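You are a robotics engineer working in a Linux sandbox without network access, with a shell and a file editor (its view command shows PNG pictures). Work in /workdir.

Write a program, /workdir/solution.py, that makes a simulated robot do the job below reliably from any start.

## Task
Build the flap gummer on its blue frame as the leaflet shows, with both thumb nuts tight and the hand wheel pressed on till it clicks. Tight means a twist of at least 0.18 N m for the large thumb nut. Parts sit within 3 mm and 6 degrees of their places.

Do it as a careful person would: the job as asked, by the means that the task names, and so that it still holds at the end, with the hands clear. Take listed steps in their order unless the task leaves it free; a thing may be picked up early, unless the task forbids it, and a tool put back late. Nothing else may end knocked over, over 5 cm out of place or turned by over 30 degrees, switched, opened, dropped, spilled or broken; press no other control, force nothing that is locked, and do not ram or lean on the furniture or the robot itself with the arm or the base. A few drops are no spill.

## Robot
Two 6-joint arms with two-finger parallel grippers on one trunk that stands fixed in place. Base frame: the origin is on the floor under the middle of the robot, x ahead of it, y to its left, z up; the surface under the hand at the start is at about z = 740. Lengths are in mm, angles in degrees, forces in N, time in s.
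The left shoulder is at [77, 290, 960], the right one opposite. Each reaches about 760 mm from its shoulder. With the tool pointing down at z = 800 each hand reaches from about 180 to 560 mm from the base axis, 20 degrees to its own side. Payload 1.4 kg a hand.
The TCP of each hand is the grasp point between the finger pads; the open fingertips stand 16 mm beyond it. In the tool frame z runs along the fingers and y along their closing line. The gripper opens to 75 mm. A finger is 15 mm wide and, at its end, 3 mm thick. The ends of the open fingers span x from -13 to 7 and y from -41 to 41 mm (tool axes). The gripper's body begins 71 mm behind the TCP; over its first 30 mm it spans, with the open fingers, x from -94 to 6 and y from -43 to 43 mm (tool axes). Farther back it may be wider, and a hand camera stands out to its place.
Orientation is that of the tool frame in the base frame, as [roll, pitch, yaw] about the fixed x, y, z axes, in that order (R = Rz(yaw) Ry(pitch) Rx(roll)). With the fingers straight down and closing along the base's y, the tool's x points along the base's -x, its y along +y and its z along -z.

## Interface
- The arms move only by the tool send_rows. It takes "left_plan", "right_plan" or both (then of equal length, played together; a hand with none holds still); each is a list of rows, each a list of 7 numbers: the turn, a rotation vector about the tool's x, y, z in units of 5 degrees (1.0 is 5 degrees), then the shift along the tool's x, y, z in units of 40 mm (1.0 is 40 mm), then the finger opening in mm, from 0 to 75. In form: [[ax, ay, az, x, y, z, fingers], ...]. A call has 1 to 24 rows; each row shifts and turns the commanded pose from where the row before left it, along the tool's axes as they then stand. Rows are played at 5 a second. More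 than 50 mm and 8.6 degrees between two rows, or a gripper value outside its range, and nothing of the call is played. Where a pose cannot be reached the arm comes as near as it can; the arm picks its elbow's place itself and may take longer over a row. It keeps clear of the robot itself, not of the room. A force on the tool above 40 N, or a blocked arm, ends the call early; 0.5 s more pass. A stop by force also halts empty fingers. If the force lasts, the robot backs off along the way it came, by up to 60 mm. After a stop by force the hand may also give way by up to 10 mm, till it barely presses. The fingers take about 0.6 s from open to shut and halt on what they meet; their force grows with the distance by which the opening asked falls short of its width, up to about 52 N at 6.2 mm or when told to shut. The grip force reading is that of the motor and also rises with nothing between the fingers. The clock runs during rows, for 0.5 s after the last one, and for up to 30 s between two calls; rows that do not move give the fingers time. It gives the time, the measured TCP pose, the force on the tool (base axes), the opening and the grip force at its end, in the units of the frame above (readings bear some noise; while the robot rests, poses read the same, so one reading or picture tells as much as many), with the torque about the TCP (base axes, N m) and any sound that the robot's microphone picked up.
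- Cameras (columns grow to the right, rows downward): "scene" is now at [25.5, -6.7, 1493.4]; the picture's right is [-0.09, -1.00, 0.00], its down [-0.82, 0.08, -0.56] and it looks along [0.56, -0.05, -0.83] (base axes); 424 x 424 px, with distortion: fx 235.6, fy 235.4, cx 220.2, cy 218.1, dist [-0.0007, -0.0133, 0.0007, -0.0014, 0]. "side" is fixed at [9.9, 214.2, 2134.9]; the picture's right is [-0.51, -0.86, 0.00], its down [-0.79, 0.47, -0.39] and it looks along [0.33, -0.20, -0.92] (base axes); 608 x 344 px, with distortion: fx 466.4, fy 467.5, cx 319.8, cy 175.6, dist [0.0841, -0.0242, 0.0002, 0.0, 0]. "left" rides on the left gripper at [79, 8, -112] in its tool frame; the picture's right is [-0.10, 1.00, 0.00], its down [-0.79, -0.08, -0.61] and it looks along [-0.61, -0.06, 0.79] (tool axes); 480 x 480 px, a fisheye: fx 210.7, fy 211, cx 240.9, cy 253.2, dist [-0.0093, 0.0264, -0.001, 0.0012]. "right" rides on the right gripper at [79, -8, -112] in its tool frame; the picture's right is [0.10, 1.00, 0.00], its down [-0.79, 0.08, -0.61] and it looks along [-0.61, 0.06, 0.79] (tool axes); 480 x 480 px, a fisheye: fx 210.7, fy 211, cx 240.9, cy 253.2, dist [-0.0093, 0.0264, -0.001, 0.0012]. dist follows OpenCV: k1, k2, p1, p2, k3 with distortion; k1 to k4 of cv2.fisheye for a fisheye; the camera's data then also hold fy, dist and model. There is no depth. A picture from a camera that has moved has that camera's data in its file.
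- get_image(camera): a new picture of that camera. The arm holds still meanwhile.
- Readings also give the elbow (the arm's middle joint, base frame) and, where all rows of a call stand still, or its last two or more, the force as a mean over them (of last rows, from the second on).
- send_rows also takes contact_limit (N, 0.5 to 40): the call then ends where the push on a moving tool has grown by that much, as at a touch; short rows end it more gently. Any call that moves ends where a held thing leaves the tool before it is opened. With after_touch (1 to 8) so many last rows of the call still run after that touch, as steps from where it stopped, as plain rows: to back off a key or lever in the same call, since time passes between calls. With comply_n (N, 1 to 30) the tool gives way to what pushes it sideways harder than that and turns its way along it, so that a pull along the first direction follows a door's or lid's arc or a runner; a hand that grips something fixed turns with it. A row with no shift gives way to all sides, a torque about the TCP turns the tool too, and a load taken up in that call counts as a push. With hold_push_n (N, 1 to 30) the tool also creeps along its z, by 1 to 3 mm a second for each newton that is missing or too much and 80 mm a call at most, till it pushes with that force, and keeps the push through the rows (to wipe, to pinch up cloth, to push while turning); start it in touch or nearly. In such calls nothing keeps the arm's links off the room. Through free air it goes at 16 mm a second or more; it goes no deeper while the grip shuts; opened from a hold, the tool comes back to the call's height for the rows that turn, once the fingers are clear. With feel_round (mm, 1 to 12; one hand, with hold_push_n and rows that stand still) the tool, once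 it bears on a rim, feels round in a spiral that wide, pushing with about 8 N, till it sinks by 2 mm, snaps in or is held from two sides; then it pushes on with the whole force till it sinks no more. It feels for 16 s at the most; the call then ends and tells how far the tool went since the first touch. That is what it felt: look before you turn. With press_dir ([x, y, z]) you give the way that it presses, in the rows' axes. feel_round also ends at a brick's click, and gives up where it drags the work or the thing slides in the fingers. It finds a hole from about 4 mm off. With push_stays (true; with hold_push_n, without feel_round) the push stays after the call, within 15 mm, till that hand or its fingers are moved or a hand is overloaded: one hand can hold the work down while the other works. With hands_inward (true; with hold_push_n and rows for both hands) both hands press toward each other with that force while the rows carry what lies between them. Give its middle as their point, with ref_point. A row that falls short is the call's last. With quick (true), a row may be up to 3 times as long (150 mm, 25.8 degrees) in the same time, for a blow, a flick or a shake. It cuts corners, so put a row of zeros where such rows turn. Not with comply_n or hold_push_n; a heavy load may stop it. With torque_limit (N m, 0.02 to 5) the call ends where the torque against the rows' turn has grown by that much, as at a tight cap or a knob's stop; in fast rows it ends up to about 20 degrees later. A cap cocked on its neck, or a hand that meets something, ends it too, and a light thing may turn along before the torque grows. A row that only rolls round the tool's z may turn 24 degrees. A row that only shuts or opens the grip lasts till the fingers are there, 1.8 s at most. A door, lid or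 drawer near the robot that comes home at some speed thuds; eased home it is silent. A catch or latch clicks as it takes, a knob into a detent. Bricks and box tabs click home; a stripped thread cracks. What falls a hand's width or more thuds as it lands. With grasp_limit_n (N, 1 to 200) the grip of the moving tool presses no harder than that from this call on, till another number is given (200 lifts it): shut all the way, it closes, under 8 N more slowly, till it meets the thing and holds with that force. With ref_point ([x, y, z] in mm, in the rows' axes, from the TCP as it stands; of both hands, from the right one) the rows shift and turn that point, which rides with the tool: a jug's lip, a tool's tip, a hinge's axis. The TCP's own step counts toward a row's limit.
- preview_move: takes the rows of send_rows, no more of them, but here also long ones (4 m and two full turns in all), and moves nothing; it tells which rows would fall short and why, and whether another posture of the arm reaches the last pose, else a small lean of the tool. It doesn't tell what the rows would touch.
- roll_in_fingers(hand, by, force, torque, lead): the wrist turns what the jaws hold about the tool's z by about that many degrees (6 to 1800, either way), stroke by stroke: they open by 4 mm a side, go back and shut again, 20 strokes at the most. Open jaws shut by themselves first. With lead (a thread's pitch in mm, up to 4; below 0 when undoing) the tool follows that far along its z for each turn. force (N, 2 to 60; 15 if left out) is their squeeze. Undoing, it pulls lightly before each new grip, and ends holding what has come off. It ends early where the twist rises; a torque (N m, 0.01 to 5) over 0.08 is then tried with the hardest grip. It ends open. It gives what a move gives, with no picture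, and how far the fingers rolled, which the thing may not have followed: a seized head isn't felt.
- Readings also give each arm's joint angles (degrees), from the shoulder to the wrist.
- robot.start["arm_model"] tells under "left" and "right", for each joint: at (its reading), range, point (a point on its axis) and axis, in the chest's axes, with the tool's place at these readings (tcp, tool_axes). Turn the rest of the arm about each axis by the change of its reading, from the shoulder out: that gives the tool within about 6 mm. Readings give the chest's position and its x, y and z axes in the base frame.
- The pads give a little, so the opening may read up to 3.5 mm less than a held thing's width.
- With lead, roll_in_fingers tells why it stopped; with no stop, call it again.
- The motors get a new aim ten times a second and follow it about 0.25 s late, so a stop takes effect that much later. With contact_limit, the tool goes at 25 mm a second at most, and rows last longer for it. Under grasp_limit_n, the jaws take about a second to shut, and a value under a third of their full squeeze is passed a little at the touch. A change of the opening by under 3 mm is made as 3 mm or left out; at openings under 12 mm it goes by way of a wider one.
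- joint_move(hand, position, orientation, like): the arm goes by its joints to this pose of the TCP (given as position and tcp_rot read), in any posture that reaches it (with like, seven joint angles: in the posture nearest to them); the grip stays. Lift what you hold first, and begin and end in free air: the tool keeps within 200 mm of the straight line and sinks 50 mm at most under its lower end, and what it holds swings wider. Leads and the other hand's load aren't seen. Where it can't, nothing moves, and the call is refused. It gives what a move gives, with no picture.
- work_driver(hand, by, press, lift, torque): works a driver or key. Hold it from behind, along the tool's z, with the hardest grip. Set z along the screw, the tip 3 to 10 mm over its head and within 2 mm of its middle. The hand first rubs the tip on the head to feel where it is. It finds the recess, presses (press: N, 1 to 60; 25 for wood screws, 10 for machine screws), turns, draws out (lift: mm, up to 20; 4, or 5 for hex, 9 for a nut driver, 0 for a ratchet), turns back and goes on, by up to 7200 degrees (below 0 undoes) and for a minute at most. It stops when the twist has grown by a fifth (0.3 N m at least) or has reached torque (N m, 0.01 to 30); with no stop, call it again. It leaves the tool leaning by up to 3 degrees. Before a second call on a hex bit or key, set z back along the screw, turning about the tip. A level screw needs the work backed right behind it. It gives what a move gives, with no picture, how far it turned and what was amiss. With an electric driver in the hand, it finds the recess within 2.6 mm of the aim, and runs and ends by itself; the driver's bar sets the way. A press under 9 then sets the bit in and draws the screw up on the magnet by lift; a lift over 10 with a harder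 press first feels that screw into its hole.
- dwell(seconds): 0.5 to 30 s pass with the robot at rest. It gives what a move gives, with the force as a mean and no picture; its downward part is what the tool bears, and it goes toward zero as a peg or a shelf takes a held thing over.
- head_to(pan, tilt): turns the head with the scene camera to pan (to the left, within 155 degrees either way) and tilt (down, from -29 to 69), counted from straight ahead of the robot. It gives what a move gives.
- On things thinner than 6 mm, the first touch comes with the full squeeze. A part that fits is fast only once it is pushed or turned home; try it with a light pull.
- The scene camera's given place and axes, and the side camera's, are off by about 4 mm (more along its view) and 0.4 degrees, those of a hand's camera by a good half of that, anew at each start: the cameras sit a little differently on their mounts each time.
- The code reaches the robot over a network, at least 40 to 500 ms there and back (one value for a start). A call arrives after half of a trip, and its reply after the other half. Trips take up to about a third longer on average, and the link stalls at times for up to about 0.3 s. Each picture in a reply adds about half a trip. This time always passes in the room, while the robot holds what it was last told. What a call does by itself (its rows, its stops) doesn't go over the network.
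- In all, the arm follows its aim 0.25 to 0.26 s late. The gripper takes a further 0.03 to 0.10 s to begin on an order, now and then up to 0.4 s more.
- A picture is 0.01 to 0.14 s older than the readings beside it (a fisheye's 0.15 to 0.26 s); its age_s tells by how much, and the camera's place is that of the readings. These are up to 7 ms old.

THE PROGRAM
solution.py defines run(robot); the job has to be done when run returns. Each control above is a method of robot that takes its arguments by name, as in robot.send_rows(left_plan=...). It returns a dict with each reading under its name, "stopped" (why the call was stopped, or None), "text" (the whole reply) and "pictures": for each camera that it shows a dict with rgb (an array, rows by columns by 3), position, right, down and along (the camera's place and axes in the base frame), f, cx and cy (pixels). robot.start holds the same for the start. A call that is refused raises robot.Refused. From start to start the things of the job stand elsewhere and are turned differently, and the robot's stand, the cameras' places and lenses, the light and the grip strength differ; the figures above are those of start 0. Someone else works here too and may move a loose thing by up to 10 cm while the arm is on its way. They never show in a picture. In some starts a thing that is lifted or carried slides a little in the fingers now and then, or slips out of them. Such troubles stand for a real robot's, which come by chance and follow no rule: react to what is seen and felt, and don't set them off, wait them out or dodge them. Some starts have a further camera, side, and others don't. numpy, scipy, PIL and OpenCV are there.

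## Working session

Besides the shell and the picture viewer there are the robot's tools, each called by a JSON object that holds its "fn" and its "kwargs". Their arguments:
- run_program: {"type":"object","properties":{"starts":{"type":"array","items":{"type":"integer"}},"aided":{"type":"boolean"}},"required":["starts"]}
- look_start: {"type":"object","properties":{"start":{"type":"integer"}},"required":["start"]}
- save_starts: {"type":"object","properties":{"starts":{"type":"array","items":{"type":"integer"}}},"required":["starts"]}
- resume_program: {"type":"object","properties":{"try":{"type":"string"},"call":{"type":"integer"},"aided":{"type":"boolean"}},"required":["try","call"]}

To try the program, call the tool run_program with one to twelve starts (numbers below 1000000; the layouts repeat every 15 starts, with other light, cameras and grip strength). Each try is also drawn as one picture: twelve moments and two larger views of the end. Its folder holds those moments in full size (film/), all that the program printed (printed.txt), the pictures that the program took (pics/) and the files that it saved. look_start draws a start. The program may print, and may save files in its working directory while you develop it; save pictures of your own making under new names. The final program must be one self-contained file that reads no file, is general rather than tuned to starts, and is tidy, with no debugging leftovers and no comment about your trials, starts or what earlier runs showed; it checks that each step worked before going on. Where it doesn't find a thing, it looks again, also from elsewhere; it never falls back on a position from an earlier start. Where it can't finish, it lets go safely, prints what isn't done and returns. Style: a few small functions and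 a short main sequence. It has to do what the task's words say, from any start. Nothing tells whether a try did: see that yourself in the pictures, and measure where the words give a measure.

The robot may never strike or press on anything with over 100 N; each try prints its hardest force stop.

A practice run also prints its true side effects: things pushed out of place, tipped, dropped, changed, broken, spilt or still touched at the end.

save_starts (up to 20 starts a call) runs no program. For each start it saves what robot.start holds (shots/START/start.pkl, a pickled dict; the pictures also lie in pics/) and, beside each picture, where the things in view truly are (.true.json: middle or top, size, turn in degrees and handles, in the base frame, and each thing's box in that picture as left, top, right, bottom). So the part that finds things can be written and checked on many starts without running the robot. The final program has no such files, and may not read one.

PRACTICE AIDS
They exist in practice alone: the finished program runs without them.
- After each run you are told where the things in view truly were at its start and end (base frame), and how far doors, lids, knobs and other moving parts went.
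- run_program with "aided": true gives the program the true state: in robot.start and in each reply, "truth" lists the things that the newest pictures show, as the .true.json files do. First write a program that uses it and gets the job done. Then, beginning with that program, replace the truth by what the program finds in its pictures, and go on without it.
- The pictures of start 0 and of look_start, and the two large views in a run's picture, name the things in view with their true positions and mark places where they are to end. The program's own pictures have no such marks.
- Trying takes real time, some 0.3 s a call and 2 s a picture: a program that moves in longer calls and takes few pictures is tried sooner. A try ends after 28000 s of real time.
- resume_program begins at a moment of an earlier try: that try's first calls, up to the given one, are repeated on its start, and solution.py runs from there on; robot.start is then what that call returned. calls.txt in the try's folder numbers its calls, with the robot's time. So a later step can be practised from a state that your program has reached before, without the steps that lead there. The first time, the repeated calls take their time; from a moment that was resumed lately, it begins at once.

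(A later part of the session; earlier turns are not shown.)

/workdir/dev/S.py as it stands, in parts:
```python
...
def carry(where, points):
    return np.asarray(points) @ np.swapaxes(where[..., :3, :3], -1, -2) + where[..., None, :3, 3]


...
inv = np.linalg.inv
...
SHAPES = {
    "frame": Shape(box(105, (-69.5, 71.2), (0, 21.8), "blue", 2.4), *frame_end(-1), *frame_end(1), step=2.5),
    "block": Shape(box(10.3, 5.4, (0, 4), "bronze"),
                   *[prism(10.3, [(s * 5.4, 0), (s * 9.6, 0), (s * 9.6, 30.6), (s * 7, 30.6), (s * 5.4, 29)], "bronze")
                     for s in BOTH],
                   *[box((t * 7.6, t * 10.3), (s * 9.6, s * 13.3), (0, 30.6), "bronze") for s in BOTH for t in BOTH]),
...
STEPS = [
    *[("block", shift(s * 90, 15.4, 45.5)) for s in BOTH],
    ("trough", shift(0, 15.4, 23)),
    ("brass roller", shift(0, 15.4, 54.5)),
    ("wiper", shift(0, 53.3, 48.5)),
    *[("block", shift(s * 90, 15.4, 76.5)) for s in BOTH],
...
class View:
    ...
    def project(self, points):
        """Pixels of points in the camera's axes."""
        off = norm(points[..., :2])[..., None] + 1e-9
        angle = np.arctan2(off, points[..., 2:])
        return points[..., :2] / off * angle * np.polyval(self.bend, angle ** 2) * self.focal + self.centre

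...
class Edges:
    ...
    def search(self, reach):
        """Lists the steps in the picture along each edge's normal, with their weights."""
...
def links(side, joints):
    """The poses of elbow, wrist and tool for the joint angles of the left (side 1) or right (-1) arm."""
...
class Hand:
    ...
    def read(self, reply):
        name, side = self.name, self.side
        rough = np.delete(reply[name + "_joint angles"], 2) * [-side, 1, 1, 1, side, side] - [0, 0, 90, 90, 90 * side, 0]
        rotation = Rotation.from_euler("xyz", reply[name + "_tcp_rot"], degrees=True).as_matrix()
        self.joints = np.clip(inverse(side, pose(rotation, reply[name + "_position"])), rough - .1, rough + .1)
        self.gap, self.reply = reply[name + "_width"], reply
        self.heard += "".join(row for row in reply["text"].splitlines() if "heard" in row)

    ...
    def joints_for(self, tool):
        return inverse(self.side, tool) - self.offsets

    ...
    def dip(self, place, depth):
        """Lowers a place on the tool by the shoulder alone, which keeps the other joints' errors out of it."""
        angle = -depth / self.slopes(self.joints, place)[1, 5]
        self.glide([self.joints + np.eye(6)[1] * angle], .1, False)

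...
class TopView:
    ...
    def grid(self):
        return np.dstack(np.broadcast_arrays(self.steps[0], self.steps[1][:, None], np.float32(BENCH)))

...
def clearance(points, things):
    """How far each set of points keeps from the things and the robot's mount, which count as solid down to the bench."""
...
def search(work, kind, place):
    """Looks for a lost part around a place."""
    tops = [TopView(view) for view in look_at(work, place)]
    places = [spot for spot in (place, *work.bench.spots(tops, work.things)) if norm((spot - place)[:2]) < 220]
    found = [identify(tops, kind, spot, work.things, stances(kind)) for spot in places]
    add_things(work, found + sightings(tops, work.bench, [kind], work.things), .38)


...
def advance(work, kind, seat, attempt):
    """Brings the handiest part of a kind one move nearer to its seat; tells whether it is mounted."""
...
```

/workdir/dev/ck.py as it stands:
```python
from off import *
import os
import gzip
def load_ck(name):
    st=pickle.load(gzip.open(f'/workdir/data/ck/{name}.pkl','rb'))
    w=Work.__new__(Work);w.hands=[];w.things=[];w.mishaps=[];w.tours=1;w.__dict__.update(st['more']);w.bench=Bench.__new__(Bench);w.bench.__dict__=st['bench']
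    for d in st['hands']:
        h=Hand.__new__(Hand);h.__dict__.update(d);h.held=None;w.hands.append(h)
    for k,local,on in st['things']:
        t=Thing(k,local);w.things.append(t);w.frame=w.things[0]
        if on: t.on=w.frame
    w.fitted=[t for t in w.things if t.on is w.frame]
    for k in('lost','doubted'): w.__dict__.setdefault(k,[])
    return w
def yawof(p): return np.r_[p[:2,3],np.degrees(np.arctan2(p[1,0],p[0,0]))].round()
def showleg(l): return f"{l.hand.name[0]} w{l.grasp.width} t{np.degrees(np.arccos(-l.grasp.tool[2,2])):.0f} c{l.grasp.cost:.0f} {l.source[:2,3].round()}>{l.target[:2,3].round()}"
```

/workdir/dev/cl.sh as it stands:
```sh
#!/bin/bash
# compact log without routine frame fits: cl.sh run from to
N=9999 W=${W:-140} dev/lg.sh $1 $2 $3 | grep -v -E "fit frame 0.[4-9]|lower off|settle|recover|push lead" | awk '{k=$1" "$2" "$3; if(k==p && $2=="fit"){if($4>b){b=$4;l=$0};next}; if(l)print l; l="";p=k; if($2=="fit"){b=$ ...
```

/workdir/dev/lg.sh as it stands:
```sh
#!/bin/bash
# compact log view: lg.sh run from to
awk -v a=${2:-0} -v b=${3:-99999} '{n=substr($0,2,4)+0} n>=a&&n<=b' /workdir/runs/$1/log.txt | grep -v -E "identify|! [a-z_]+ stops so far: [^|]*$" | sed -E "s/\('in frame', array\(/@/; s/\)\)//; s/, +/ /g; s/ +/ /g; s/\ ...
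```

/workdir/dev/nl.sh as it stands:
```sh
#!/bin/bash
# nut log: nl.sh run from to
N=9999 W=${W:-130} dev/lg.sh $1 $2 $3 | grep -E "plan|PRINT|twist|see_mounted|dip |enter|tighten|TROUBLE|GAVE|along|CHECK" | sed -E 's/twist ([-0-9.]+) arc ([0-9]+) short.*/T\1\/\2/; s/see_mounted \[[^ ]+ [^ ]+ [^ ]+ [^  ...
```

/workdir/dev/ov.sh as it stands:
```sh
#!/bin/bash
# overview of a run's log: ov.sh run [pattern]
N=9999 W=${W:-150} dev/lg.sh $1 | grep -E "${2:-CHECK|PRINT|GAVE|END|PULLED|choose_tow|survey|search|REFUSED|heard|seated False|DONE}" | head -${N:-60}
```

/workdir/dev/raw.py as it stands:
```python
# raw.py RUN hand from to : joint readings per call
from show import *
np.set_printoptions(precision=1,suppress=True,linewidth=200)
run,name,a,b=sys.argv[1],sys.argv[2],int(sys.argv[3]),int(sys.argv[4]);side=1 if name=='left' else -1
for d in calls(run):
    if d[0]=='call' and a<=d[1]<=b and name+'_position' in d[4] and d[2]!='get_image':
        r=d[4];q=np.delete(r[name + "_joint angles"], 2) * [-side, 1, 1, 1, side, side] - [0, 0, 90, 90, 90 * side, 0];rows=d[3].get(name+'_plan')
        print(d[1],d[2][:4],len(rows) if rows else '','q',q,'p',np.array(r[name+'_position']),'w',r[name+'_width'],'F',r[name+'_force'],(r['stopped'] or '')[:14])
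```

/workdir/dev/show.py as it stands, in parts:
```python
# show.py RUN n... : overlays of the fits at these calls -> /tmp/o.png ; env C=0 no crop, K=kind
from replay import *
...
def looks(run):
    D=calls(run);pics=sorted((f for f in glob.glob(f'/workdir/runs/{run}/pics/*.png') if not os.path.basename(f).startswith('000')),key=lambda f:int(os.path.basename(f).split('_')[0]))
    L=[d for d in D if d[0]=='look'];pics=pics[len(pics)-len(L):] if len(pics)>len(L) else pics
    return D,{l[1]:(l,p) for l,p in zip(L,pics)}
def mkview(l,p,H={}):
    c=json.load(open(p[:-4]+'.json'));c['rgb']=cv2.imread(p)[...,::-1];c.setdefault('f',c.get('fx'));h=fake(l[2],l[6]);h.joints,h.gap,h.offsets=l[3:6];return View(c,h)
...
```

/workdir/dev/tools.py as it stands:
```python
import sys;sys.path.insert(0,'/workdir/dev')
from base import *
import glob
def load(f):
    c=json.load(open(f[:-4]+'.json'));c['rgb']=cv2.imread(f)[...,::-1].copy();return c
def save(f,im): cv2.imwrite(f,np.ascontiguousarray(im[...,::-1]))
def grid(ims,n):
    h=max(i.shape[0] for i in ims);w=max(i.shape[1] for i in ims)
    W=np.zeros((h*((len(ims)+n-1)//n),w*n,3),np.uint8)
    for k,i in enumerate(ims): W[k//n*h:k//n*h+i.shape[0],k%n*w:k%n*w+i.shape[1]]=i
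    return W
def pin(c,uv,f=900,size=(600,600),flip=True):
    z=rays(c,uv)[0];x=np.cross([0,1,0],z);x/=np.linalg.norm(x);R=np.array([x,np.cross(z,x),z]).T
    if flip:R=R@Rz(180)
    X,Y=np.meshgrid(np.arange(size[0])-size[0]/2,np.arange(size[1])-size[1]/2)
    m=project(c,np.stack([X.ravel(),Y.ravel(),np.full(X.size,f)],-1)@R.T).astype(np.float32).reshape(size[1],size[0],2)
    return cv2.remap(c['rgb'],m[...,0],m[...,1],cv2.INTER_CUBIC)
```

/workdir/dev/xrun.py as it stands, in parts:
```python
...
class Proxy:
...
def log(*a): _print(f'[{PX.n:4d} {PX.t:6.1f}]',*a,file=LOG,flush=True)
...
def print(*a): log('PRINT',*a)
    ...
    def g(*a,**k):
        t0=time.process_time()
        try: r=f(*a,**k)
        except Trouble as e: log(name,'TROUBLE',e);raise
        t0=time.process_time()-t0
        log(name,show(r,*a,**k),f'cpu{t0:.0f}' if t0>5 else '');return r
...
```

```bash
cd /workdir && W=140 dev/nl.sh 025_start66 762 1130 | cut -c1-900;  W=140 dev/nl.sh 025_start48 776 1800 | cut -c1-400 | head
```

```text
h0.4 
762 CHECKPOINT 12
762 plan nut 23.3 r w25 t40 c0 [655 -451]>[380 136] q[55 50 5 -94 -6 -5] || l w25 t10 c0 [380 136]>[451 45] q[-33 47 -31 -28 4 27] 
762 plan nut 23.2 r w25 t40 c0 [662 -343]>[380 136] q[55 50 5 -94 -6 -5] || l w25 t10 c0 [380 136]>[451 45] q[-33 47 -31 -28 4 27] 
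770 d17.5>7.7 as-0.5 
781 plan nut 23.6 r w25 t40 c0 [655 -451]>[436 124] q[55 63 -24 -65 -31 -45] || l w25 t10 c0 [436 124]>[451 45] q[-33 47 -31 -28 4 27] 
781 plan nut 12.7 l w25 t10 c0 [383 142]>[451 45] q[-33 47 -31 -28 4 27] 
793 d13.6>4.5 as-0.7 813 d19.5>10.5 813 enter T-0.03/145 h8.3 T-0.02/235 h7.9 T0.01/235 h7.5 T0.01/235 h6.5 T-0.01/235 h6.9 T0.01/235 h4.5 T0.00/235 h4.6 T0.00/235 h4.2 T-0.06/60 T0.02/60 T0.00/60 T-0.03/55 F h3.3 T-0.02/60 T0.02/60 T0.17/60 T0.06/55 F h3.8 T0.17/60 T0.29/60 T0.62/60 TIGHT 
925 CHECKPOINT 13
925 plan nut 22.8 r w25 t40 c0 [655 -451]>[388 -572] q[-51 44 11 -64 40 80] || r w25 t10 c0 [388 -572]>[480 -133] q[22 45 -27 -25 5 34] 
937 d15.1>5.2 as-0.4 941 set_down TROUBLE the right arm was stopped: stopped in row 6 (right hand): the held thing left the tool; the commanded pose is now the m 
941 PRINT Trying again since the right arm was stopped: stopped in row 6 (right hand): the held thing left the tool; the commanded pose is n
950 plan nut 16.7 r w25 t20 c0 [606 -437]>[480 -133] q[19 37 -14 -35 15 50] 
958 d17.4>8.1 as-0.9 970 d21.0>18.5 970 enter T0.01/160 h3.8 T0.01/60 T0.03/60 T-0.01/60 T0.00/50 F h3.3 T0.02/60 T0.00/60 T0.04/60 T0.04/50 F h3.7 T-0.01/60 T0.01/60 T0.01/60 T0.04/50 F h3.5 T0.01/60 T0.01/60 T-0.01/60 T0.03/50 F h4.4 T-0.03/230 h3.9 T-0.02/60 T0.02/60 T0.04/60 T0.04/50 F h4.8 T0.05/230 h3.1 T0.01/60 T-0.02/60 T0.03/60 T-0.01/50 F h3.1 T0.01/60 T0.02/60 T0.02/60 T0.02/50 F h4.1 T-0.03/60 T-0.03/60 T0.00/60 T0.00/50 F h0.8 T0.00/60 T-0.05/60 T0.05/60 T0.03/50 F h4.2 T0.04/230 h4.3 T0.04/230 h3.6 T-0.02/60 T-0.01/60 T0.02/60 T0.03/50 F h5 
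776 plan nut 19.3 r w25 t30 c0 [628 -185]>[436 -420] q[-11 39 17 -62 -30 -77] || r w25 t0 c0 [436 -420]>[386 -61] q[41 30 -2 -28 -1 96] 
776 plan nut 9.5 r w25 t0 c0 [376 -212]>[386 -61] q[41 30 -2 -28 -1 96] 
786 d12.9>5.2 as-2.0 799 d23.2>20.1 799 enter T0.06/220 h3.7 T0.01/60 T0.01/60 T0.00/60 T0.03/50 F h3 T0.01/60 T0.03/60 T0.00/60 T0.01/50 F h3.2 T-0.01/60 T0.00/60 T0.01/60 T-0.03/50 F h2.4 T0.04/60 T-0.02/60 T0.03/60 T0.04/50 F h3.2 T0.00/60 T0.00/60 T-0.05/60 T0.02/50 F h3.1 T0.03/60 T0.00/60 T-0.04/60 T0.03/50 F h3 T0.01/60 T0.00/60 T0.01/60 T0.04/50 F h3.4 T0.00/60 T0.01/60 T0.01/60 T0.04/50 F
```

```bash
cd /workdir && cat > dev/crop.py <<'E'
# crop.py kind RUN:n ... -> raw zoomed crops around fit of kind
from show import *
ims=[];kind=sys.argv[1];R=int(os.environ.get('R',45));C={}
for a in sys.argv[2:]:
    run,n=a.split(':');n=int(n)
    if run not in C: C[run]=looks(run)
    D,L=C[run];n=max(k for k in L if k<=n);v=mkview(*L[n]);d=max((d for d in D if d[0]=='fit' and d[1]==n and d[7]==kind),key=lambda d:d[10])
    px=v.project(carry(inv(v.pose)@d[9],SHAPES[kind].middle))[0].round().astype(int);im=np.pad(cv2.imread(L[n][1])[...,::-1],((R,R),(R,R),(0,0)))[px[1]:px[1]+2*R,px[0]:px[0]+2*R]
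    im=cv2.resize(im,(360,360),interpolation=cv2.INTER_CUBIC);im=(255*(im/max(im.max(),1))**.8).astype(np.uint8);cv2.putText(im,a[9:],(5,20),0,.6,(255,255,0),2);ims.append(im)
save('/tmp/o.png',grid(ims,int(os.environ.get('G',4))))
E
grep "fit nut" runs/025_start66/log.txt | awk '$2<2400 || 1' | sed -E 's/^\[ *([0-9]+).*/\1/' | uniq | head -40 | tr '\n' ' '; ./py dev/crop.py nut 025_start48:760 025_start48:781 025_start48:794 025_start48:811 025_start48:876 025_start66:937 025_start66:955 025_start66:985 025_start66:830 025_start66:860 025_start66:915 025_start66:1100
```

```text
765 767 776 788 790 798 800 807 825 836 845 856 866 875 884 895 905 917 932 934 953 955 963 966 968 982 992 1003 1014 1024 1032 1044 1055 1066 1077 1088 1100 1111 1120 1130 
```

View /tmp/o.png

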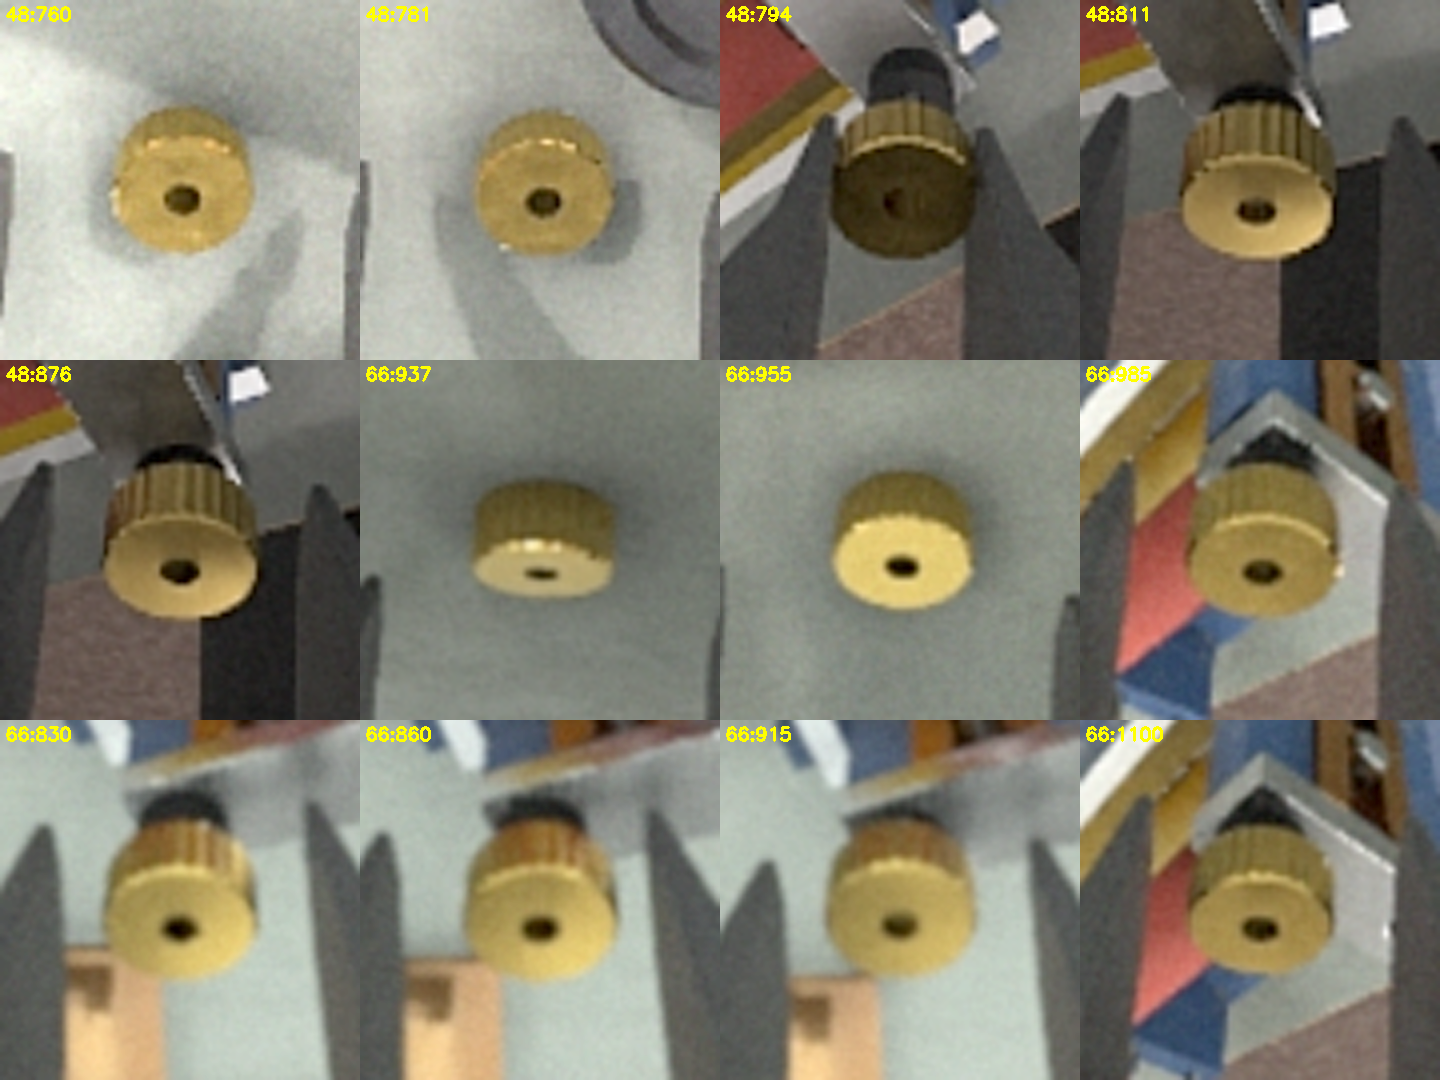

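```bash
cd /workdir && cat > /tmp/t.py <<'E'
import glob,re
for f in sorted(glob.glob('runs/02[345]_start*/log.txt')):
    L=open(f).read().split('\n');out=[];kind=None;dip=None;held=False
    for l in L:
        m=re.search(r'fit (\w+ ?\w*?) \d',l)
        if 'pick True' in l: held=last
        if m and m.group(1)!='frame': last=m.group(1)
        if 'left the tool' in l and 'send_rows' in l and held=='nut': out.append('DROP');held=None
        m=re.search(r'dip ([-\d.]+) went ([-\d.]+)',l)
        if m: dip=float(m.group(1)),float(m.group(2))
        if re.search(r'\] enter *$',l) and held=='nut': out.append('z%.1f'%(125.7+dip[0]-dip[1]));n=0;first=True
        if 'tighten True' in l: out.append('T')
        if 'CHECKPOINT 13' in l: out.append('|')
    print(f[5:16],*out)
E
python3 /tmp/t.py
```

```text
023_start45 z134.8 T | z134.8 T
023_start46 z135.2 T | z135.6
023_start48 z134.4 DROP T | z133.6 DROP
023_start50 z135.2 T |
023_start51 z134.8 T | z133.0 T
023_start55
023_start56 z134.5 T | z134.6 DROP T
023_start57 z135.3 DROP
023_start58 z133.5 T | DROP DROP z135.7
023_start64 z134.7 T | z134.2 T
024_start29 z135.9 DROP | z134.5 DROP T
024_start35 z133.9 T | z133.2 T
024_start45 z136.3 T | z133.7 T
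024_start46 z134.1 DROP T | z134.8
024_start47 z134.0 T | z134.2 DROP T
024_start52 z135.0 T | z135.0 T
024_start53 | DROP
024_start55 z134.9 T | z133.6 T
024_start57 z135.3 DROP T | z133.6 T
024_start69 z134.7 T | z135.9
025_start19 z136.0 z132.5 T | z133.4 DROP T
025_start29 z133.8 T | z132.9 T
025_start48 DROP z128.8
025_start53 z133.4 T | z132.2 T
025_start58 z134.0 T | z133.9 T
025_start61 z134.1 T | z134.0 T
025_start66 z134.7 T | DROP z128.2
025_start69 z132.1 T | z133.8 T
025_start70 z133.2 T | z135.0 T
025_start71 DROP z134.7 T | z133.7 T
```

```bash
cd /workdir && cat > /tmp/t.py <<'E'
from ck import *
import S
w=load_ck('69_2708.2')
class Stop(Exception): pass
def tr(w,h,g): print('travel',h.name,g[:3,3],h.joints_for(g));raise Stop
S.travel=tr
try: advance(w,*STEPS[15],0)
except Stop: pass
E
./py /tmp/t.py 2>&1 | tail -22; N=130 W=150 dev/cl.sh 025_start69 336 412
```

```text
Traceback (most recent call last):
  File "/tmp/t.py", line 7, in <module>
    try: advance(w,*STEPS[15],0)
         ~~~~~~~^^^^^^^^^^^^^^^^
  File "/workdir/dev/S.py", line 2123, in advance
    if "roller" not in kind and route(*[start_station(work, part)] * 2)[0] > (30 if fussy else 70):
                                ~~~~~^^^^^^^^^^^^^^^^^^^^^^^^^^^^^^^^^^
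  File "/workdir/dev/S.py", line 1194, in route
    (target, _, a), (source, opening, b) = there.check(place, pair), here.check(origins[pair], pair)
                                                                     ~~~~~~~~~~^^^^^^^^^^^^^^^^^^^^^
  File "/workdir/dev/S.py", line 1174, in check
    self.costs[at] += crowding(self.bench, self.hands[side], self.tools[at[1:]], self.openings[at[1:]], self.things, self.least)
                      ~~~~~~~~^^^^^^^^^^^^^^^^^^^^^^^^^^^^^^^^^^^^^^^^^^^^^^^^^^^^^^^^^^^^^^^^^^^^^^^^^^^^^^^^^^^^^^^^^^^^^^^^^^
  File "/workdir/dev/S.py", line 1133, in crowding
    room = min(clearance(hull[reach < 170], things), clearance(hull[reach >= 170], things) - 10,
               ~~~~~~~~~^^^^^^^^^^^^^^^^^^^^^^^^^^^
  File "/workdir/dev/S.py", line 1083, in clearance
    return gaps.min(-1)
           ~~~~~~~~^^^^
ValueError: zero-size array to reduction operation minimum which has no identity
336 fit brass roller 0.50 moved [0 0.2 0 0.2 -0.1 -1.2] @[0 0.2 0 0.2 15.6 53.3] TRUE [9.3 15.9] foot 36 tilt 90
336 see_mounted [0 0.2 0 0.2 -0.3 -1.2] 
336 mount 
336 CHECKPOINT 4
336 plan wiper 21.6 l w8.2 t30 c0 [28 502]>[437 385] q[-6 33 23 -60 30 -99] 
339 fit wiper 0.77 moved [-1.1 -0.2 0.1 -4 -1.6 1.6] z 1.6 
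341 fit wiper 0.74 moved [-0.4 -0.1 -0.2 0.6 0.4 -1] z 0.6 
343 grip 0/200 -> 7.5 53.6 z 33.4 F [-0.1 -0.9 -0.3]
344 pick True 
349 fit wiper 0.73 moved [-1.5 0 0.3 1.2 -0.7 0.8] @[-0.9 -11.2 0 4.6 55.3 138] TRUE [5 48.7] foot 121 tilt 12
353 fit wiper 0.73 moved [-0.4 0 -0.2 0.1 -0.3 -0.2] @[-0.2 1.7 -0.8 -1.3 55.1 129.4] TRUE [1 47.9] foot 131 tilt 2
358 fit wiper 0.74 moved [-0.1 0 0 0 -0.1 -0.2] @[1.7 0.6 0.4 0.1 60.6 131] TRUE [-0.5 50.7] foot 131 tilt 4
360 dip 39.6 went -1.0 F [-2.5 -5.3 18.3]
363 fit wiper 0.65 moved [0.5 0 -0.1 -0.3 0.1 -0.2] @[1.7 2.9 -1.6 -0.7 62.3 133] TRUE [0.9 54] foot 131 tilt 4
370 fit wiper 0.62 moved [-0.1 0 0 0 -0.1 0.1] @[3.9 -0.4 0.2 -0.9 61.6 136.9] TRUE [-2.7 51.3] foot 136 tilt 6
375 dip 45.4 went 4.6 F [-2.8 -5.5 19.1]
379 fit wiper 0.71 moved [-0.1 0 0.1 -0.2 0.1 -0.2] @[1.7 3.5 -0.9 -2 60.7 133.5] TRUE [1.1 53] foot 131 tilt 4
386 fit wiper 0.77 moved [0.1 0 0 0.1 0 0.1] @[4.7 -0.5 0 0.3 62 133.7] TRUE [-0.7 51.6] foot 132 tilt 7
391 dip 39.6 went -2.4 F [-2.8 -7.3 21.5]
395 fit wiper 0.65 moved [0.2 0 0 -0.1 0 -0.1] @[1.8 3.9 -1.3 -1.7 61.3 133.4] TRUE [1.1 53] foot 131 tilt 5
402 fit wiper 0.72 moved [-0.4 0 0.1 0.2 0 0.1] @[5 -0.5 0.1 -1 56.3 132.3] TRUE [-1.5 45.4] foot 129 tilt 7
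409 dip 42.4 went -2.5 F [-5.1 -6.4 25.2]
410 PRINT Trying again since the wiper does not go in.
```

```bash
cd /workdir && ls runs/025_start69/film | head -20; C=0 G=3 S=480 ./py dev/show.py 025_start69 349 353 363; ./py - <<'E'
from tools import *
import cv2
a=cv2.imread('/tmp/o.png');import glob
f=sorted(glob.glob('/workdir/runs/025_start69/film/*'));b=[cv2.imread(x) for x in f[3:5]];b=[cv2.resize(x,(720,int(x.shape[0]*720/x.shape[1]))) for x in b]
cv2.imwrite('/tmp/o.png',np.vstack([a,np.hstack(b)]))
E
```

```text
00_0s.png
01_50s.png
02_97s.png
03_241s.png
04_390s.png
05_613s.png
06_888s.png
07_1095s.png
08_1387s.png
09_1822s.png
10_2244s.png
11_2719s.png
```

View /tmp/o.png

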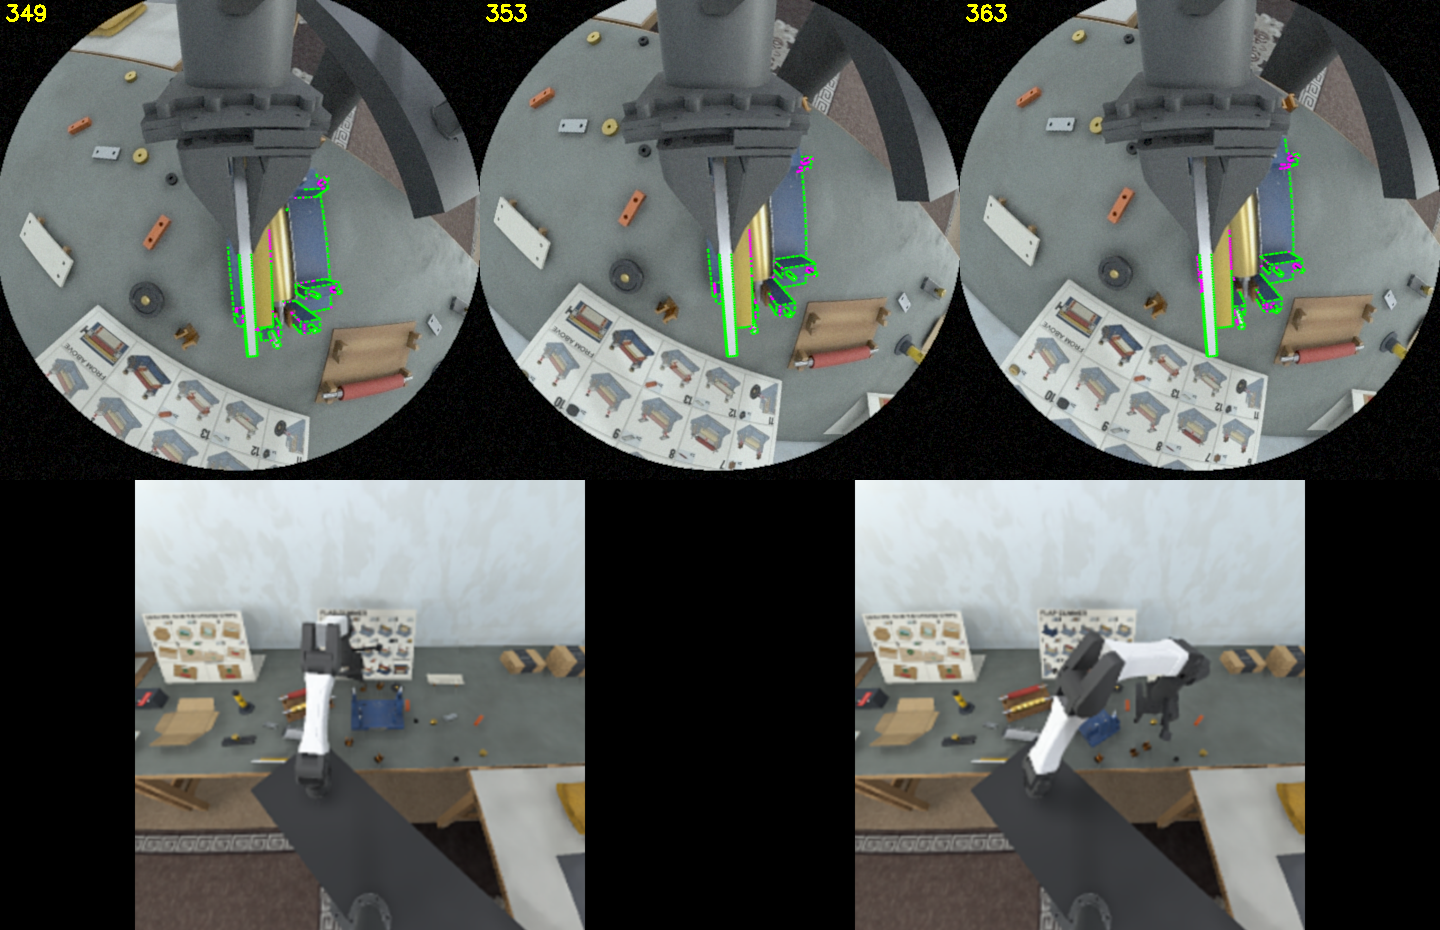

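```bash
cd /workdir && ./py dev/raw.py 025_start69 left 344 362 | cut -c1-230; cat > /tmp/t.py <<'E'
from show import *
from ck import load_ck
D,L=looks('025_start69');w=load_ck(sorted(glob.glob('data/ck/69_*'),key=os.path.getmtime)[-12].split('/')[-1][:-4])
l=L[363][0];h=w.hands[0];h.joints=l[3];print(h.joints,h.offsets,w.frame.place)
e,wr,t=links(1,h.joints+h.offsets);print('elbow',e[:3,3],'wrist',wr[:3,3],'tool',t[:3,3],'\n',t[:3,:3])
hull=h.hull(h.joints,8);p=carry(inv(w.frame.pose),hull);print(p[np.argsort(p[:,2])[[0,100,200,300,400]]]);print(clearance(hull,w.things))
E
./py /tmp/t.py
```

```text
344 send 8 q [111.4  36.7  24.2 -31.6  -9.8  16.6] p [ 25.7 498.6 802. ] w 7.5 F [-1.0, 1.5, -3.7] 
345 send 24 q [ 78.1   2.1   7.4  -9.   -1.  -23.6] p [  95.1  536.8 1002.5] w 7.5 F [-0.6, -3.4, -2.7] 
346 send 24 q [ -3.   17.   -4.3 -16.8  30.3 -96.7] p [ 434.4  401.7 1022.5] w 7.5 F [-4.2, 1.3, -1.8] 
347 send 9 q [ -6.   22.4  15.6 -42.8  31.1 -98.3] p [443.7 383.2 907.8] w 7.5 F [1.6, -0.4, -0.3] 
348 join  q [ -6.   22.4  15.6 -42.7  31.1 -98.4] p [443.7 383.3 907.8] w 7.5 F [1.2, 0.4, -1.4] 
350 send 8 q [ -7.1  23.8  17.7 -46.1  34.9 -96.9] p [443.4 384.1 899.6] w 7.5 F [0.3, 0.4, -2.2] 
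351 send 8 q [ -8.3  25.2  20.  -49.5  39.  -96.2] p [441.7 384.5 892.3] w 7.5 F [-0.4, 0.1, -0.4] 
352 send 8 q [ -9.7  25.7  20.8 -50.6  44.3 -95.4] p [442.  384.2 900.2] w 7.5 F [-1.4, -2.8, 7.9] 
354 send 5 q [ -9.   23.8  20.8 -52.9  41.7 -94.5] p [449.1 383.8 905.5] w 7.5 F [-0.2, -0.4, -0.7] 
355 send 4 q [ -8.9  25.   20.7 -51.7  41.7 -94.5] p [444.1 385.  897.9] w 7.5 F [-0.6, -0.5, 0.0] 
356 send 4 q [ -8.9  25.   20.7 -51.7  41.8 -94.5] p [444.2 385.  898. ] w 7.5 F [0.2, -1.6, 0.4] 
357 send 4 q [ -8.9  25.   20.7 -52.   42.5 -94.5] p [445.2 385.9 899.9] w 7.5 F [0.5, -0.3, -2.1] 
359 send 4 q [ -9.   25.   20.7 -52.1  42.5 -94.3] p [445.5 385.6 899.9] w 7.5 F [0.7, -1.0, 0.3] 
360 send 18 q [ -9.8  27.3  18.7 -49.4  45.3 -94.7] p [447.3 384.7 900.7] w 7.5 F [-2.5, -5.3, 18.3] 
361 send 13 q [ -9.8  25.7  21.2 -53.3  45.4 -95.7] p [448.1 384.3 902. ] w 7.5 F [-4.7, -6.6, 21.1] 
362 send 9 q [ -9.9  25.5  21.1 -53.   45.4 -95.6] p [447.8 384.  903.2] w 7.5 F [-1.1, -3.4, 10.3] 
[ -9.84  25.5   21.12 -53.04  45.34 -95.67] [-0.15 -0.28  0.08  1.16 -0.59  2.3 ] [384.39 395.82 740.61]
elbow [ 190.45  277.   1198.85] wrist [ 399.61  240.13 1062.76] tool [443.01 383.05 902.58] 
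 [[ 0.11  0.98  0.19]
 [ 0.7  -0.21  0.68]
 [ 0.71  0.05 -0.71]]
[[ 95.92  31.11 138.65]
 [ 23.06  56.49 150.04]
 [ 79.66  63.02 157.14]
 [ 83.38  62.26 170.34]
 [ 14.75  39.05 182.83]]
3.69720458984375
```

```bash
cd /workdir && sed -n 1,54p src/b_shapes.py; N=130 W=150 dev/cl.sh 025_start69 410 440;N=130 W=150 dev/cl.sh 025_start69 497 530
```

```text
# ---------------------------------------------------------------- shapes

# Red against blue, green against purple, and lightness, all relative to the bench; nan stands for any.
ANY = np.nan
COLOURS = dict(bench=(0, 0, 0), blue=(-.55, -.05, ANY), bronze=(.95, -.1, ANY), brass=(.8, .15, ANY),
               red=(.75, -.4, ANY), orange=(1, -.28, ANY), yellow=(1.1, .25, ANY), wood=(.55, -.08, ANY),
               cream=(.1, 0, 1), steel=(0, 0, ANY), black=(0, 0, -1), hole=(ANY, ANY, -2), finger=(0, 0, -1))
TINTS = np.array(list(COLOURS.values()), float)
FINGER = list(COLOURS).index("finger")


class Solid:
    """A convex solid between two rings of corners."""

    def __init__(self, lower, upper, colour, bevel=0.0):
        count = len(lower)
        self.colour, self.bevel = list(COLOURS).index(colour), bevel
        self.corners = c = np.vstack([lower, upper]).astype(float)
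        i = np.arange(count)
        j = (i + 1) % count
        lids = [np.cross(c[k + 1] - c[k], c[k + count // 2 + 1] - c[k]) for k in (0, count)]
        normals, anchors = unit(np.vstack([np.cross(c[j] - c[i], c[i + count] - c[i]), *lids])), c[np.r_[i, 0, count]]
        self.normals = normals * np.sign(((anchors - c.mean(0)) * normals).sum(1))[:, None]
        self.offsets = (self.normals * anchors).sum(1)
        self.faces = [*c[np.c_[i, j, j + count, i + count]], c[:count], c[count:]]
        self.edges = c[np.c_[np.r_[i, i + count, i], np.r_[j, j + count, i + count]]]
        self.sides = self.normals[np.c_[np.r_[i, i, i], np.r_[0 * i + count, 0 * i + count + 1, (i - 1) % count]]]


class Shape:
    """Some solids, with points along their edges."""

    def __init__(self, *solids, step=2.0):
        self.solids = solids
        self.normals, self.offsets, self.corners, edges, sides = (
            np.concatenate([getattr(solid, name) for solid in solids])
            for name in ("normals", "offsets", "corners", "edges", "sides"))
        self.low, self.high = self.corners.min(0), self.corners.max(0)
        self.middle, self.radius = (self.low + self.high) / 2, norm(self.high - self.low) / 2
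        self.first = np.cumsum([0] + [len(solid.offsets) for solid in solids[:-1]])
        along = edges[:, 1] - edges[:, 0]
        counts = np.ceil(norm(along) / step).astype(int) * (norm(along) > .5)
        edge = np.repeat(np.arange(len(edges)), counts)
        share = np.concatenate([(np.arange(count) + .5) / count for count in counts if count])
        self.points = edges[edge, 0] + share[:, None] * along[edge]
        self.tangents, self.sides = unit(along[edge]), sides[edge]
        self.bevels = np.concatenate([[solid.bevel] * len(solid.edges) for solid in solids])[edge]

    def outline(self, eye):
        """Points, directions and bevels of the edges that would show from eye if nothing hid them."""
        facing = np.einsum("ijk,ik->ij", self.sides, eye - self.points) > 0
        rim, both, flat = facing[:, 0] ^ facing[:, 1], self.sides.sum(1), self.sides.prod(1).sum(1)
        outward = unit(np.cross(self.tangents, eye - self.points))
410 PRINT Trying again since the wiper does not go in.
416 fit wiper 0.78 moved [0.3 -0.1 0.1 0.5 0.4 -3.7] @[4.8 -0.1 -125.7 -24.8 -358.9 20.5] TRUE [-32.3 -356.9] foot 6 tilt 5
420 grip 0/200 -> 7.3 53.4 z 40.0 F [-0.4 0.6 2.4]
421 grip 29/200 -> 29.3 0.0 z 40.7 F [-1.9 2.8 2.0]
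422 set_down 
422 plan wiper 22.6 l w8.2 t20 c0 [30 498]>[435 390] q[-1 31 21 -56 20 -102] 
425 fit wiper 0.86 moved [-0.9 -0.8 -0.4 -0.9 -0.5 3.5] z 3.5 
427 fit wiper 0.83 moved [-0.1 -0.4 0.1 0.2 1 -1.5] z 1.9 
430 grip 0/200 -> 7.5 53.8 z 32.7 F [0.0 0.3 0.5]
431 pick True 
436 fit wiper 0.74 moved [-1.3 0 0.3 -0.4 -0.6 0.2] @[-0.6 -18.5 0 5.3 56.1 136] TRUE [-0.1 48.7] foot 106 tilt 18
503 dip 34.6 went -1.6 F [-0.6 -6.2 19.3]
504 PRINT Trying again since the wiper does not go in.
510 fit wiper 0.77 moved [-0.1 0.1 0.9 -2.2 0.4 2.5] @[31.5 12.3 -119.5 -8 -339.4 72.2] TRUE [-20.9 -342.4] foot -1 tilt 39
518 ! send_rows stopped in row 12: the force on the tool passed its limit at 41 N 
520 grip 0/200 -> 7.3 53.7 z 93.5 F [-1.5 0.4 4.9]
521 grip 27/200 -> 27.4 0.1 z 92.7 F [0.0 -0.2 1.5]
529 search 20 missing ['wiper'] offsets [-0.2 -0.3 0.1 1.2 -0.6 2.3] [-1.6 -0.7 0.8 3.1 1.7 0.3] 
```

```bash
cd /workdir && for s in 19 71 58 70 61 53 29; do echo == $s; N=40 W=118 dev/ov.sh 025_start$s "PRINT|GAVE|END|survey|REFUSED|snap|DONE|draw_nearer|passed its limit" | sed -E 's/ offsets.*\] *//; s/Trying again since//; s/the (left|right) arm was stopped: stopped in row [0-9]+//'; done
```

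```text
== 19
93 survey 21 missing []cpu62
220 PRINT   (right hand): the held thing left the tool; t
313 draw_nearer 
331 draw_nearer 
445 PRINT   (left hand): the held thing left the tool; the
792 PRINT  the nut is not on its stud.
1118 ! send_rows heard: snap
1211 ALL DONE
== 71
84 survey 21 missing []cpu42
727 PRINT   (left hand): the held thing left the tool; the
987 PRINT  the wheel is not where it was.
1029 ! send_rows heard: snap
1043 PRINT  the fingers did not get the table.
1063 PRINT  the fingers did not get the table.
1084 PRINT  the fingers did not get the table.
1200 ALL DONE
== 58
84 survey 21 missing []cpu41
285 PRINT   (left hand): the held thing left the tool; the
301 PRINT  the block is not where it was.
940 ! send_rows heard: snap
1044 ALL DONE
== 70
84 survey 21 missing []cpu37
397 PRINT  the wiper does not go in.
462 PRINT  the wiper does not go in.
1208 ! send_rows heard: snap
1378 PRINT  the fence does not go in.
1502 PRINT  the fence does not go in.
1619 PRINT  the fence does not go in.
1729 ALL DONE
== 61
124 survey 21 missing []cpu46
974 draw_nearer TROUBLE the nut is not where it was
974 PRINT  the nut is not where it was.
1155 ! send_rows heard: snap
1260 ALL DONE
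== 53
78 survey 21 missing []cpu34
915 ! send_rows heard: snap
1019 ALL DONE
== 29
78 survey 21 missing []cpu36
148 ! send_rows stopped in row 7 (right hand): the force on the tool passed its limit at 40 N (the readings are from a
149 drag TROUBLE  (right hand): the force on the tool passed its limit at 4
998 ! send_rows heard: snap
1115 ALL DONE
```

```bash
cd /workdir && N=90 W=135 dev/cl.sh 025_start70 350 500 | grep -v "along\|set_down"
```

```text
351 fit wiper 0.65 moved [-0.1 -0.6 0.2 0.6 -0.6 -0.3] z -0.3 
353 fit wiper 0.68 moved [0.4 0.7 0 0.8 -0.1 0.3] z 0.0 
356 grip 0/200 -> 7.2 58.4 z 29.0 F [0.9 -0.1 0.4]
357 pick True 
361 fit wiper 0.80 moved [2.1 0 -0.1 -0.6 0.6 1.7] @[1.7 0.1 0 0 53.4 136.9] TRUE [-0.9 42.9] foot 135 tilt 1
364 fit wiper 0.73 moved [-0.1 0 0 0 0 0.2] @[-0.2 0.1 0.1 0 51.8 111.4] TRUE [0.9 45] foot 108 tilt 2
366 dip 19.9 went 17.2 F [1.0 -1.2 -0.8]
366 enter 
369 fit wiper 0.64 moved [0.2 0 0 -0.1 0.1 -0.7] @[0.1 0.1 0 -1.5 52.1 67.9] TRUE [-1 43.9] foot 66 tilt 2
371 dip 20.6 went 6.8 F [-4.0 4.1 3.9]
374 fit wiper 0.64 moved [-0.1 0 0 0.3 -0.1 -0.1] @[-0.1 -0.1 -0.2 1.2 53.7 65.1] TRUE [1.9 45.1] foot 63 tilt 2
379 dip 19.6 went 4.6 F [-2.9 3.5 5.2]
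382 fit wiper 0.64 moved [0.1 0 0 -0.4 0 0.3] @[0.2 0.2 -0.1 -0.5 53.3 67.5] TRUE [-0.1 45] foot 66 tilt 2
384 fit wiper 0.63 moved [0.1 0 0.1 0.2 0 -0.7] @[-0.5 -0.1 0.2 -1.6 50.4 67.5] TRUE [-0.9 42.9] foot 66 tilt 3
385 dip 20.9 went 5.9 F [-3.0 2.8 5.0]
388 fit wiper 0.61 moved [-0.1 0 0.1 0.5 0 -0.5] @[-0.1 0.3 0.1 0.7 53.7 67.5] TRUE [0.9 45] foot 67 tilt 2
391 fit wiper 0.63 moved [0.1 0 0 -0.5 0 0.5] @[-1 0.8 0.1 -1.8 50 66.7] TRUE [-1.9 41.8] foot 66 tilt 3
396 dip 21.9 went 7.7 F [-2.6 3.4 5.8]
397 PRINT Trying again since the wiper does not go in.
402 fit wiper 0.86 moved [-0.5 0 -0.1 0.2 -0.4 1.7] @[0 -1.5 169 32.1 122.9 28.9] TRUE [34.1 129.5] foot 26 tilt 2
405 grip 0/200 -> 7.2 58.3 z 28.9 F [-0.4 0.6 1.8]
406 grip 29/200 -> 29.3 0.1 z 28.9 F [0.3 0.0 -0.1]
407 plan wiper 15.2 l w8.2 t0 c0 [292 135]>[355 101] q[-41 32 11 -46 -1 -51] 
410 fit wiper 0.85 moved [0.4 -0.9 -0.1 0.3 -0.5 0.4] z 0.4 
412 fit wiper 0.82 moved [1.7 -1 -0.1 -0.2 0.7 1.5] z 1.9 
414 grip 0/200 -> 7.2 58.2 z 31.7 F [0.6 -0.1 -0.1]
415 pick True 
419 fit wiper 0.71 moved [2.1 0 0.2 -0.3 0.5 1.2] @[1.9 0.3 0 -1.1 53.1 137.5] TRUE [-1 43.9] foot 134 tilt 0
422 fit wiper 0.66 moved [0.2 0 -0.1 0 0.2 -2.2] @[0.3 0 -0.3 0.7 53.8 108.2] TRUE [1.9 45.1] foot 106 tilt 2
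424 dip 16.8 went 14.8 F [0.3 0.4 -1.4]
424 enter 
427 fit wiper 0.62 moved [0 0 -0.1 -0.3 0 1.1] @[0.2 -0.2 0 0.1 52.4 68.3] TRUE [-0.1 45] foot 65 tilt 2
432 fit wiper 0.65 moved [0 0 0 0.1 0 -0.4] @[-0.2 0.7 0.1 -1.8 50.7 66.6] TRUE [-1.9 42.8] foot 66 tilt 2
434 dip 21.4 went 9.0 F [-3.0 3.4 4.4]
437 fit wiper 0.64 moved [-0.2 0 -0.3 -0.1 0 0.5] @[-0.1 0 -0.2 -0.5 53.7 67.1] TRUE [0.9 45] foot 64 tilt 2
444 dip 19.8 went 8.4 F [-1.1 1.9 3.5]
447 fit wiper 0.64 moved [0.1 0 0.2 0 0 -0] @[0.3 -0.2 0.1 -0.1 52.9 66.1] TRUE [-0.1 45] foot 63 tilt 2
452 fit wiper 0.63 moved [0 0 0.1 0.1 0 -0.5] @[0 -0.1 0 -1.7 51 66.4] TRUE [-1.9 41.8] foot 64 tilt 2
453 dip 21.0 went 7.6 F [-3.3 2.9 4.7]
456 fit wiper 0.65 moved [-0.1 0 -0.2 0.1 0 0.3] @[-0.5 -0.4 -0.3 2 52.1 68.3] TRUE [2 44.1] foot 64 tilt 3
461 dip 20.6 went 9.0 F [-2.7 2.3 4.2]
462 PRINT Trying again since the wiper does not go in.
467 fit wiper 0.88 moved [-0.3 0 0.1 0 -0.2 0.8] @[0.4 -0.2 169.1 30.6 118.7 28.6] TRUE [32.3 126.4] foot 27 tilt 2
470 grip 0/200 -> 7.2 57.9 z 32.1 F [0.6 -0.1 1.0]
471 grip 29/200 -> 29.3 0.0 z 32.1 F [1.1 0.3 -0.6]
472 plan wiper 17.7 l w8.2 t20 c0 [292 134]>[355 101] q[-33 23 24 -59 -18 -57] 
475 fit wiper 0.70 moved [5.9 1.7 0.4 -3 -1.6 -6.5] z -6.5 
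477 fit wiper 0.58 moved [1.7 -1.1 -0.1 0.4 1.7 0.9] z -5.4 
481 grip 0/200 -> 7.2 58.2 z 27.0 F [0.4 -0.3 2.0]
482 pick True 
486 fit wiper 0.54 moved [0 0 -0.2 2 0.3 0.9] @[-1 0.6 -0.3 -0.7 49.4 137.7] TRUE [0.1 42] foot 139 tilt 1
489 fit wiper 0.49 moved [0 -0.1 -0.1 0.2 0 0.7] @[-0.4 -0.3 0.1 1 51.4 112.7] TRUE [1.1 43] foot 112 tilt 1
496 dip 22.4 went 20.9 F [-1.2 0.2 -0.9]
496 enter 
499 fit wiper 0.61 moved [0 0.1 0.2 0 -0.2 -0.2] @[0.1 0 0.2 -0.3 53.6 66.4] TRUE [-0.1 45.9] foot 67 tilt 0
```

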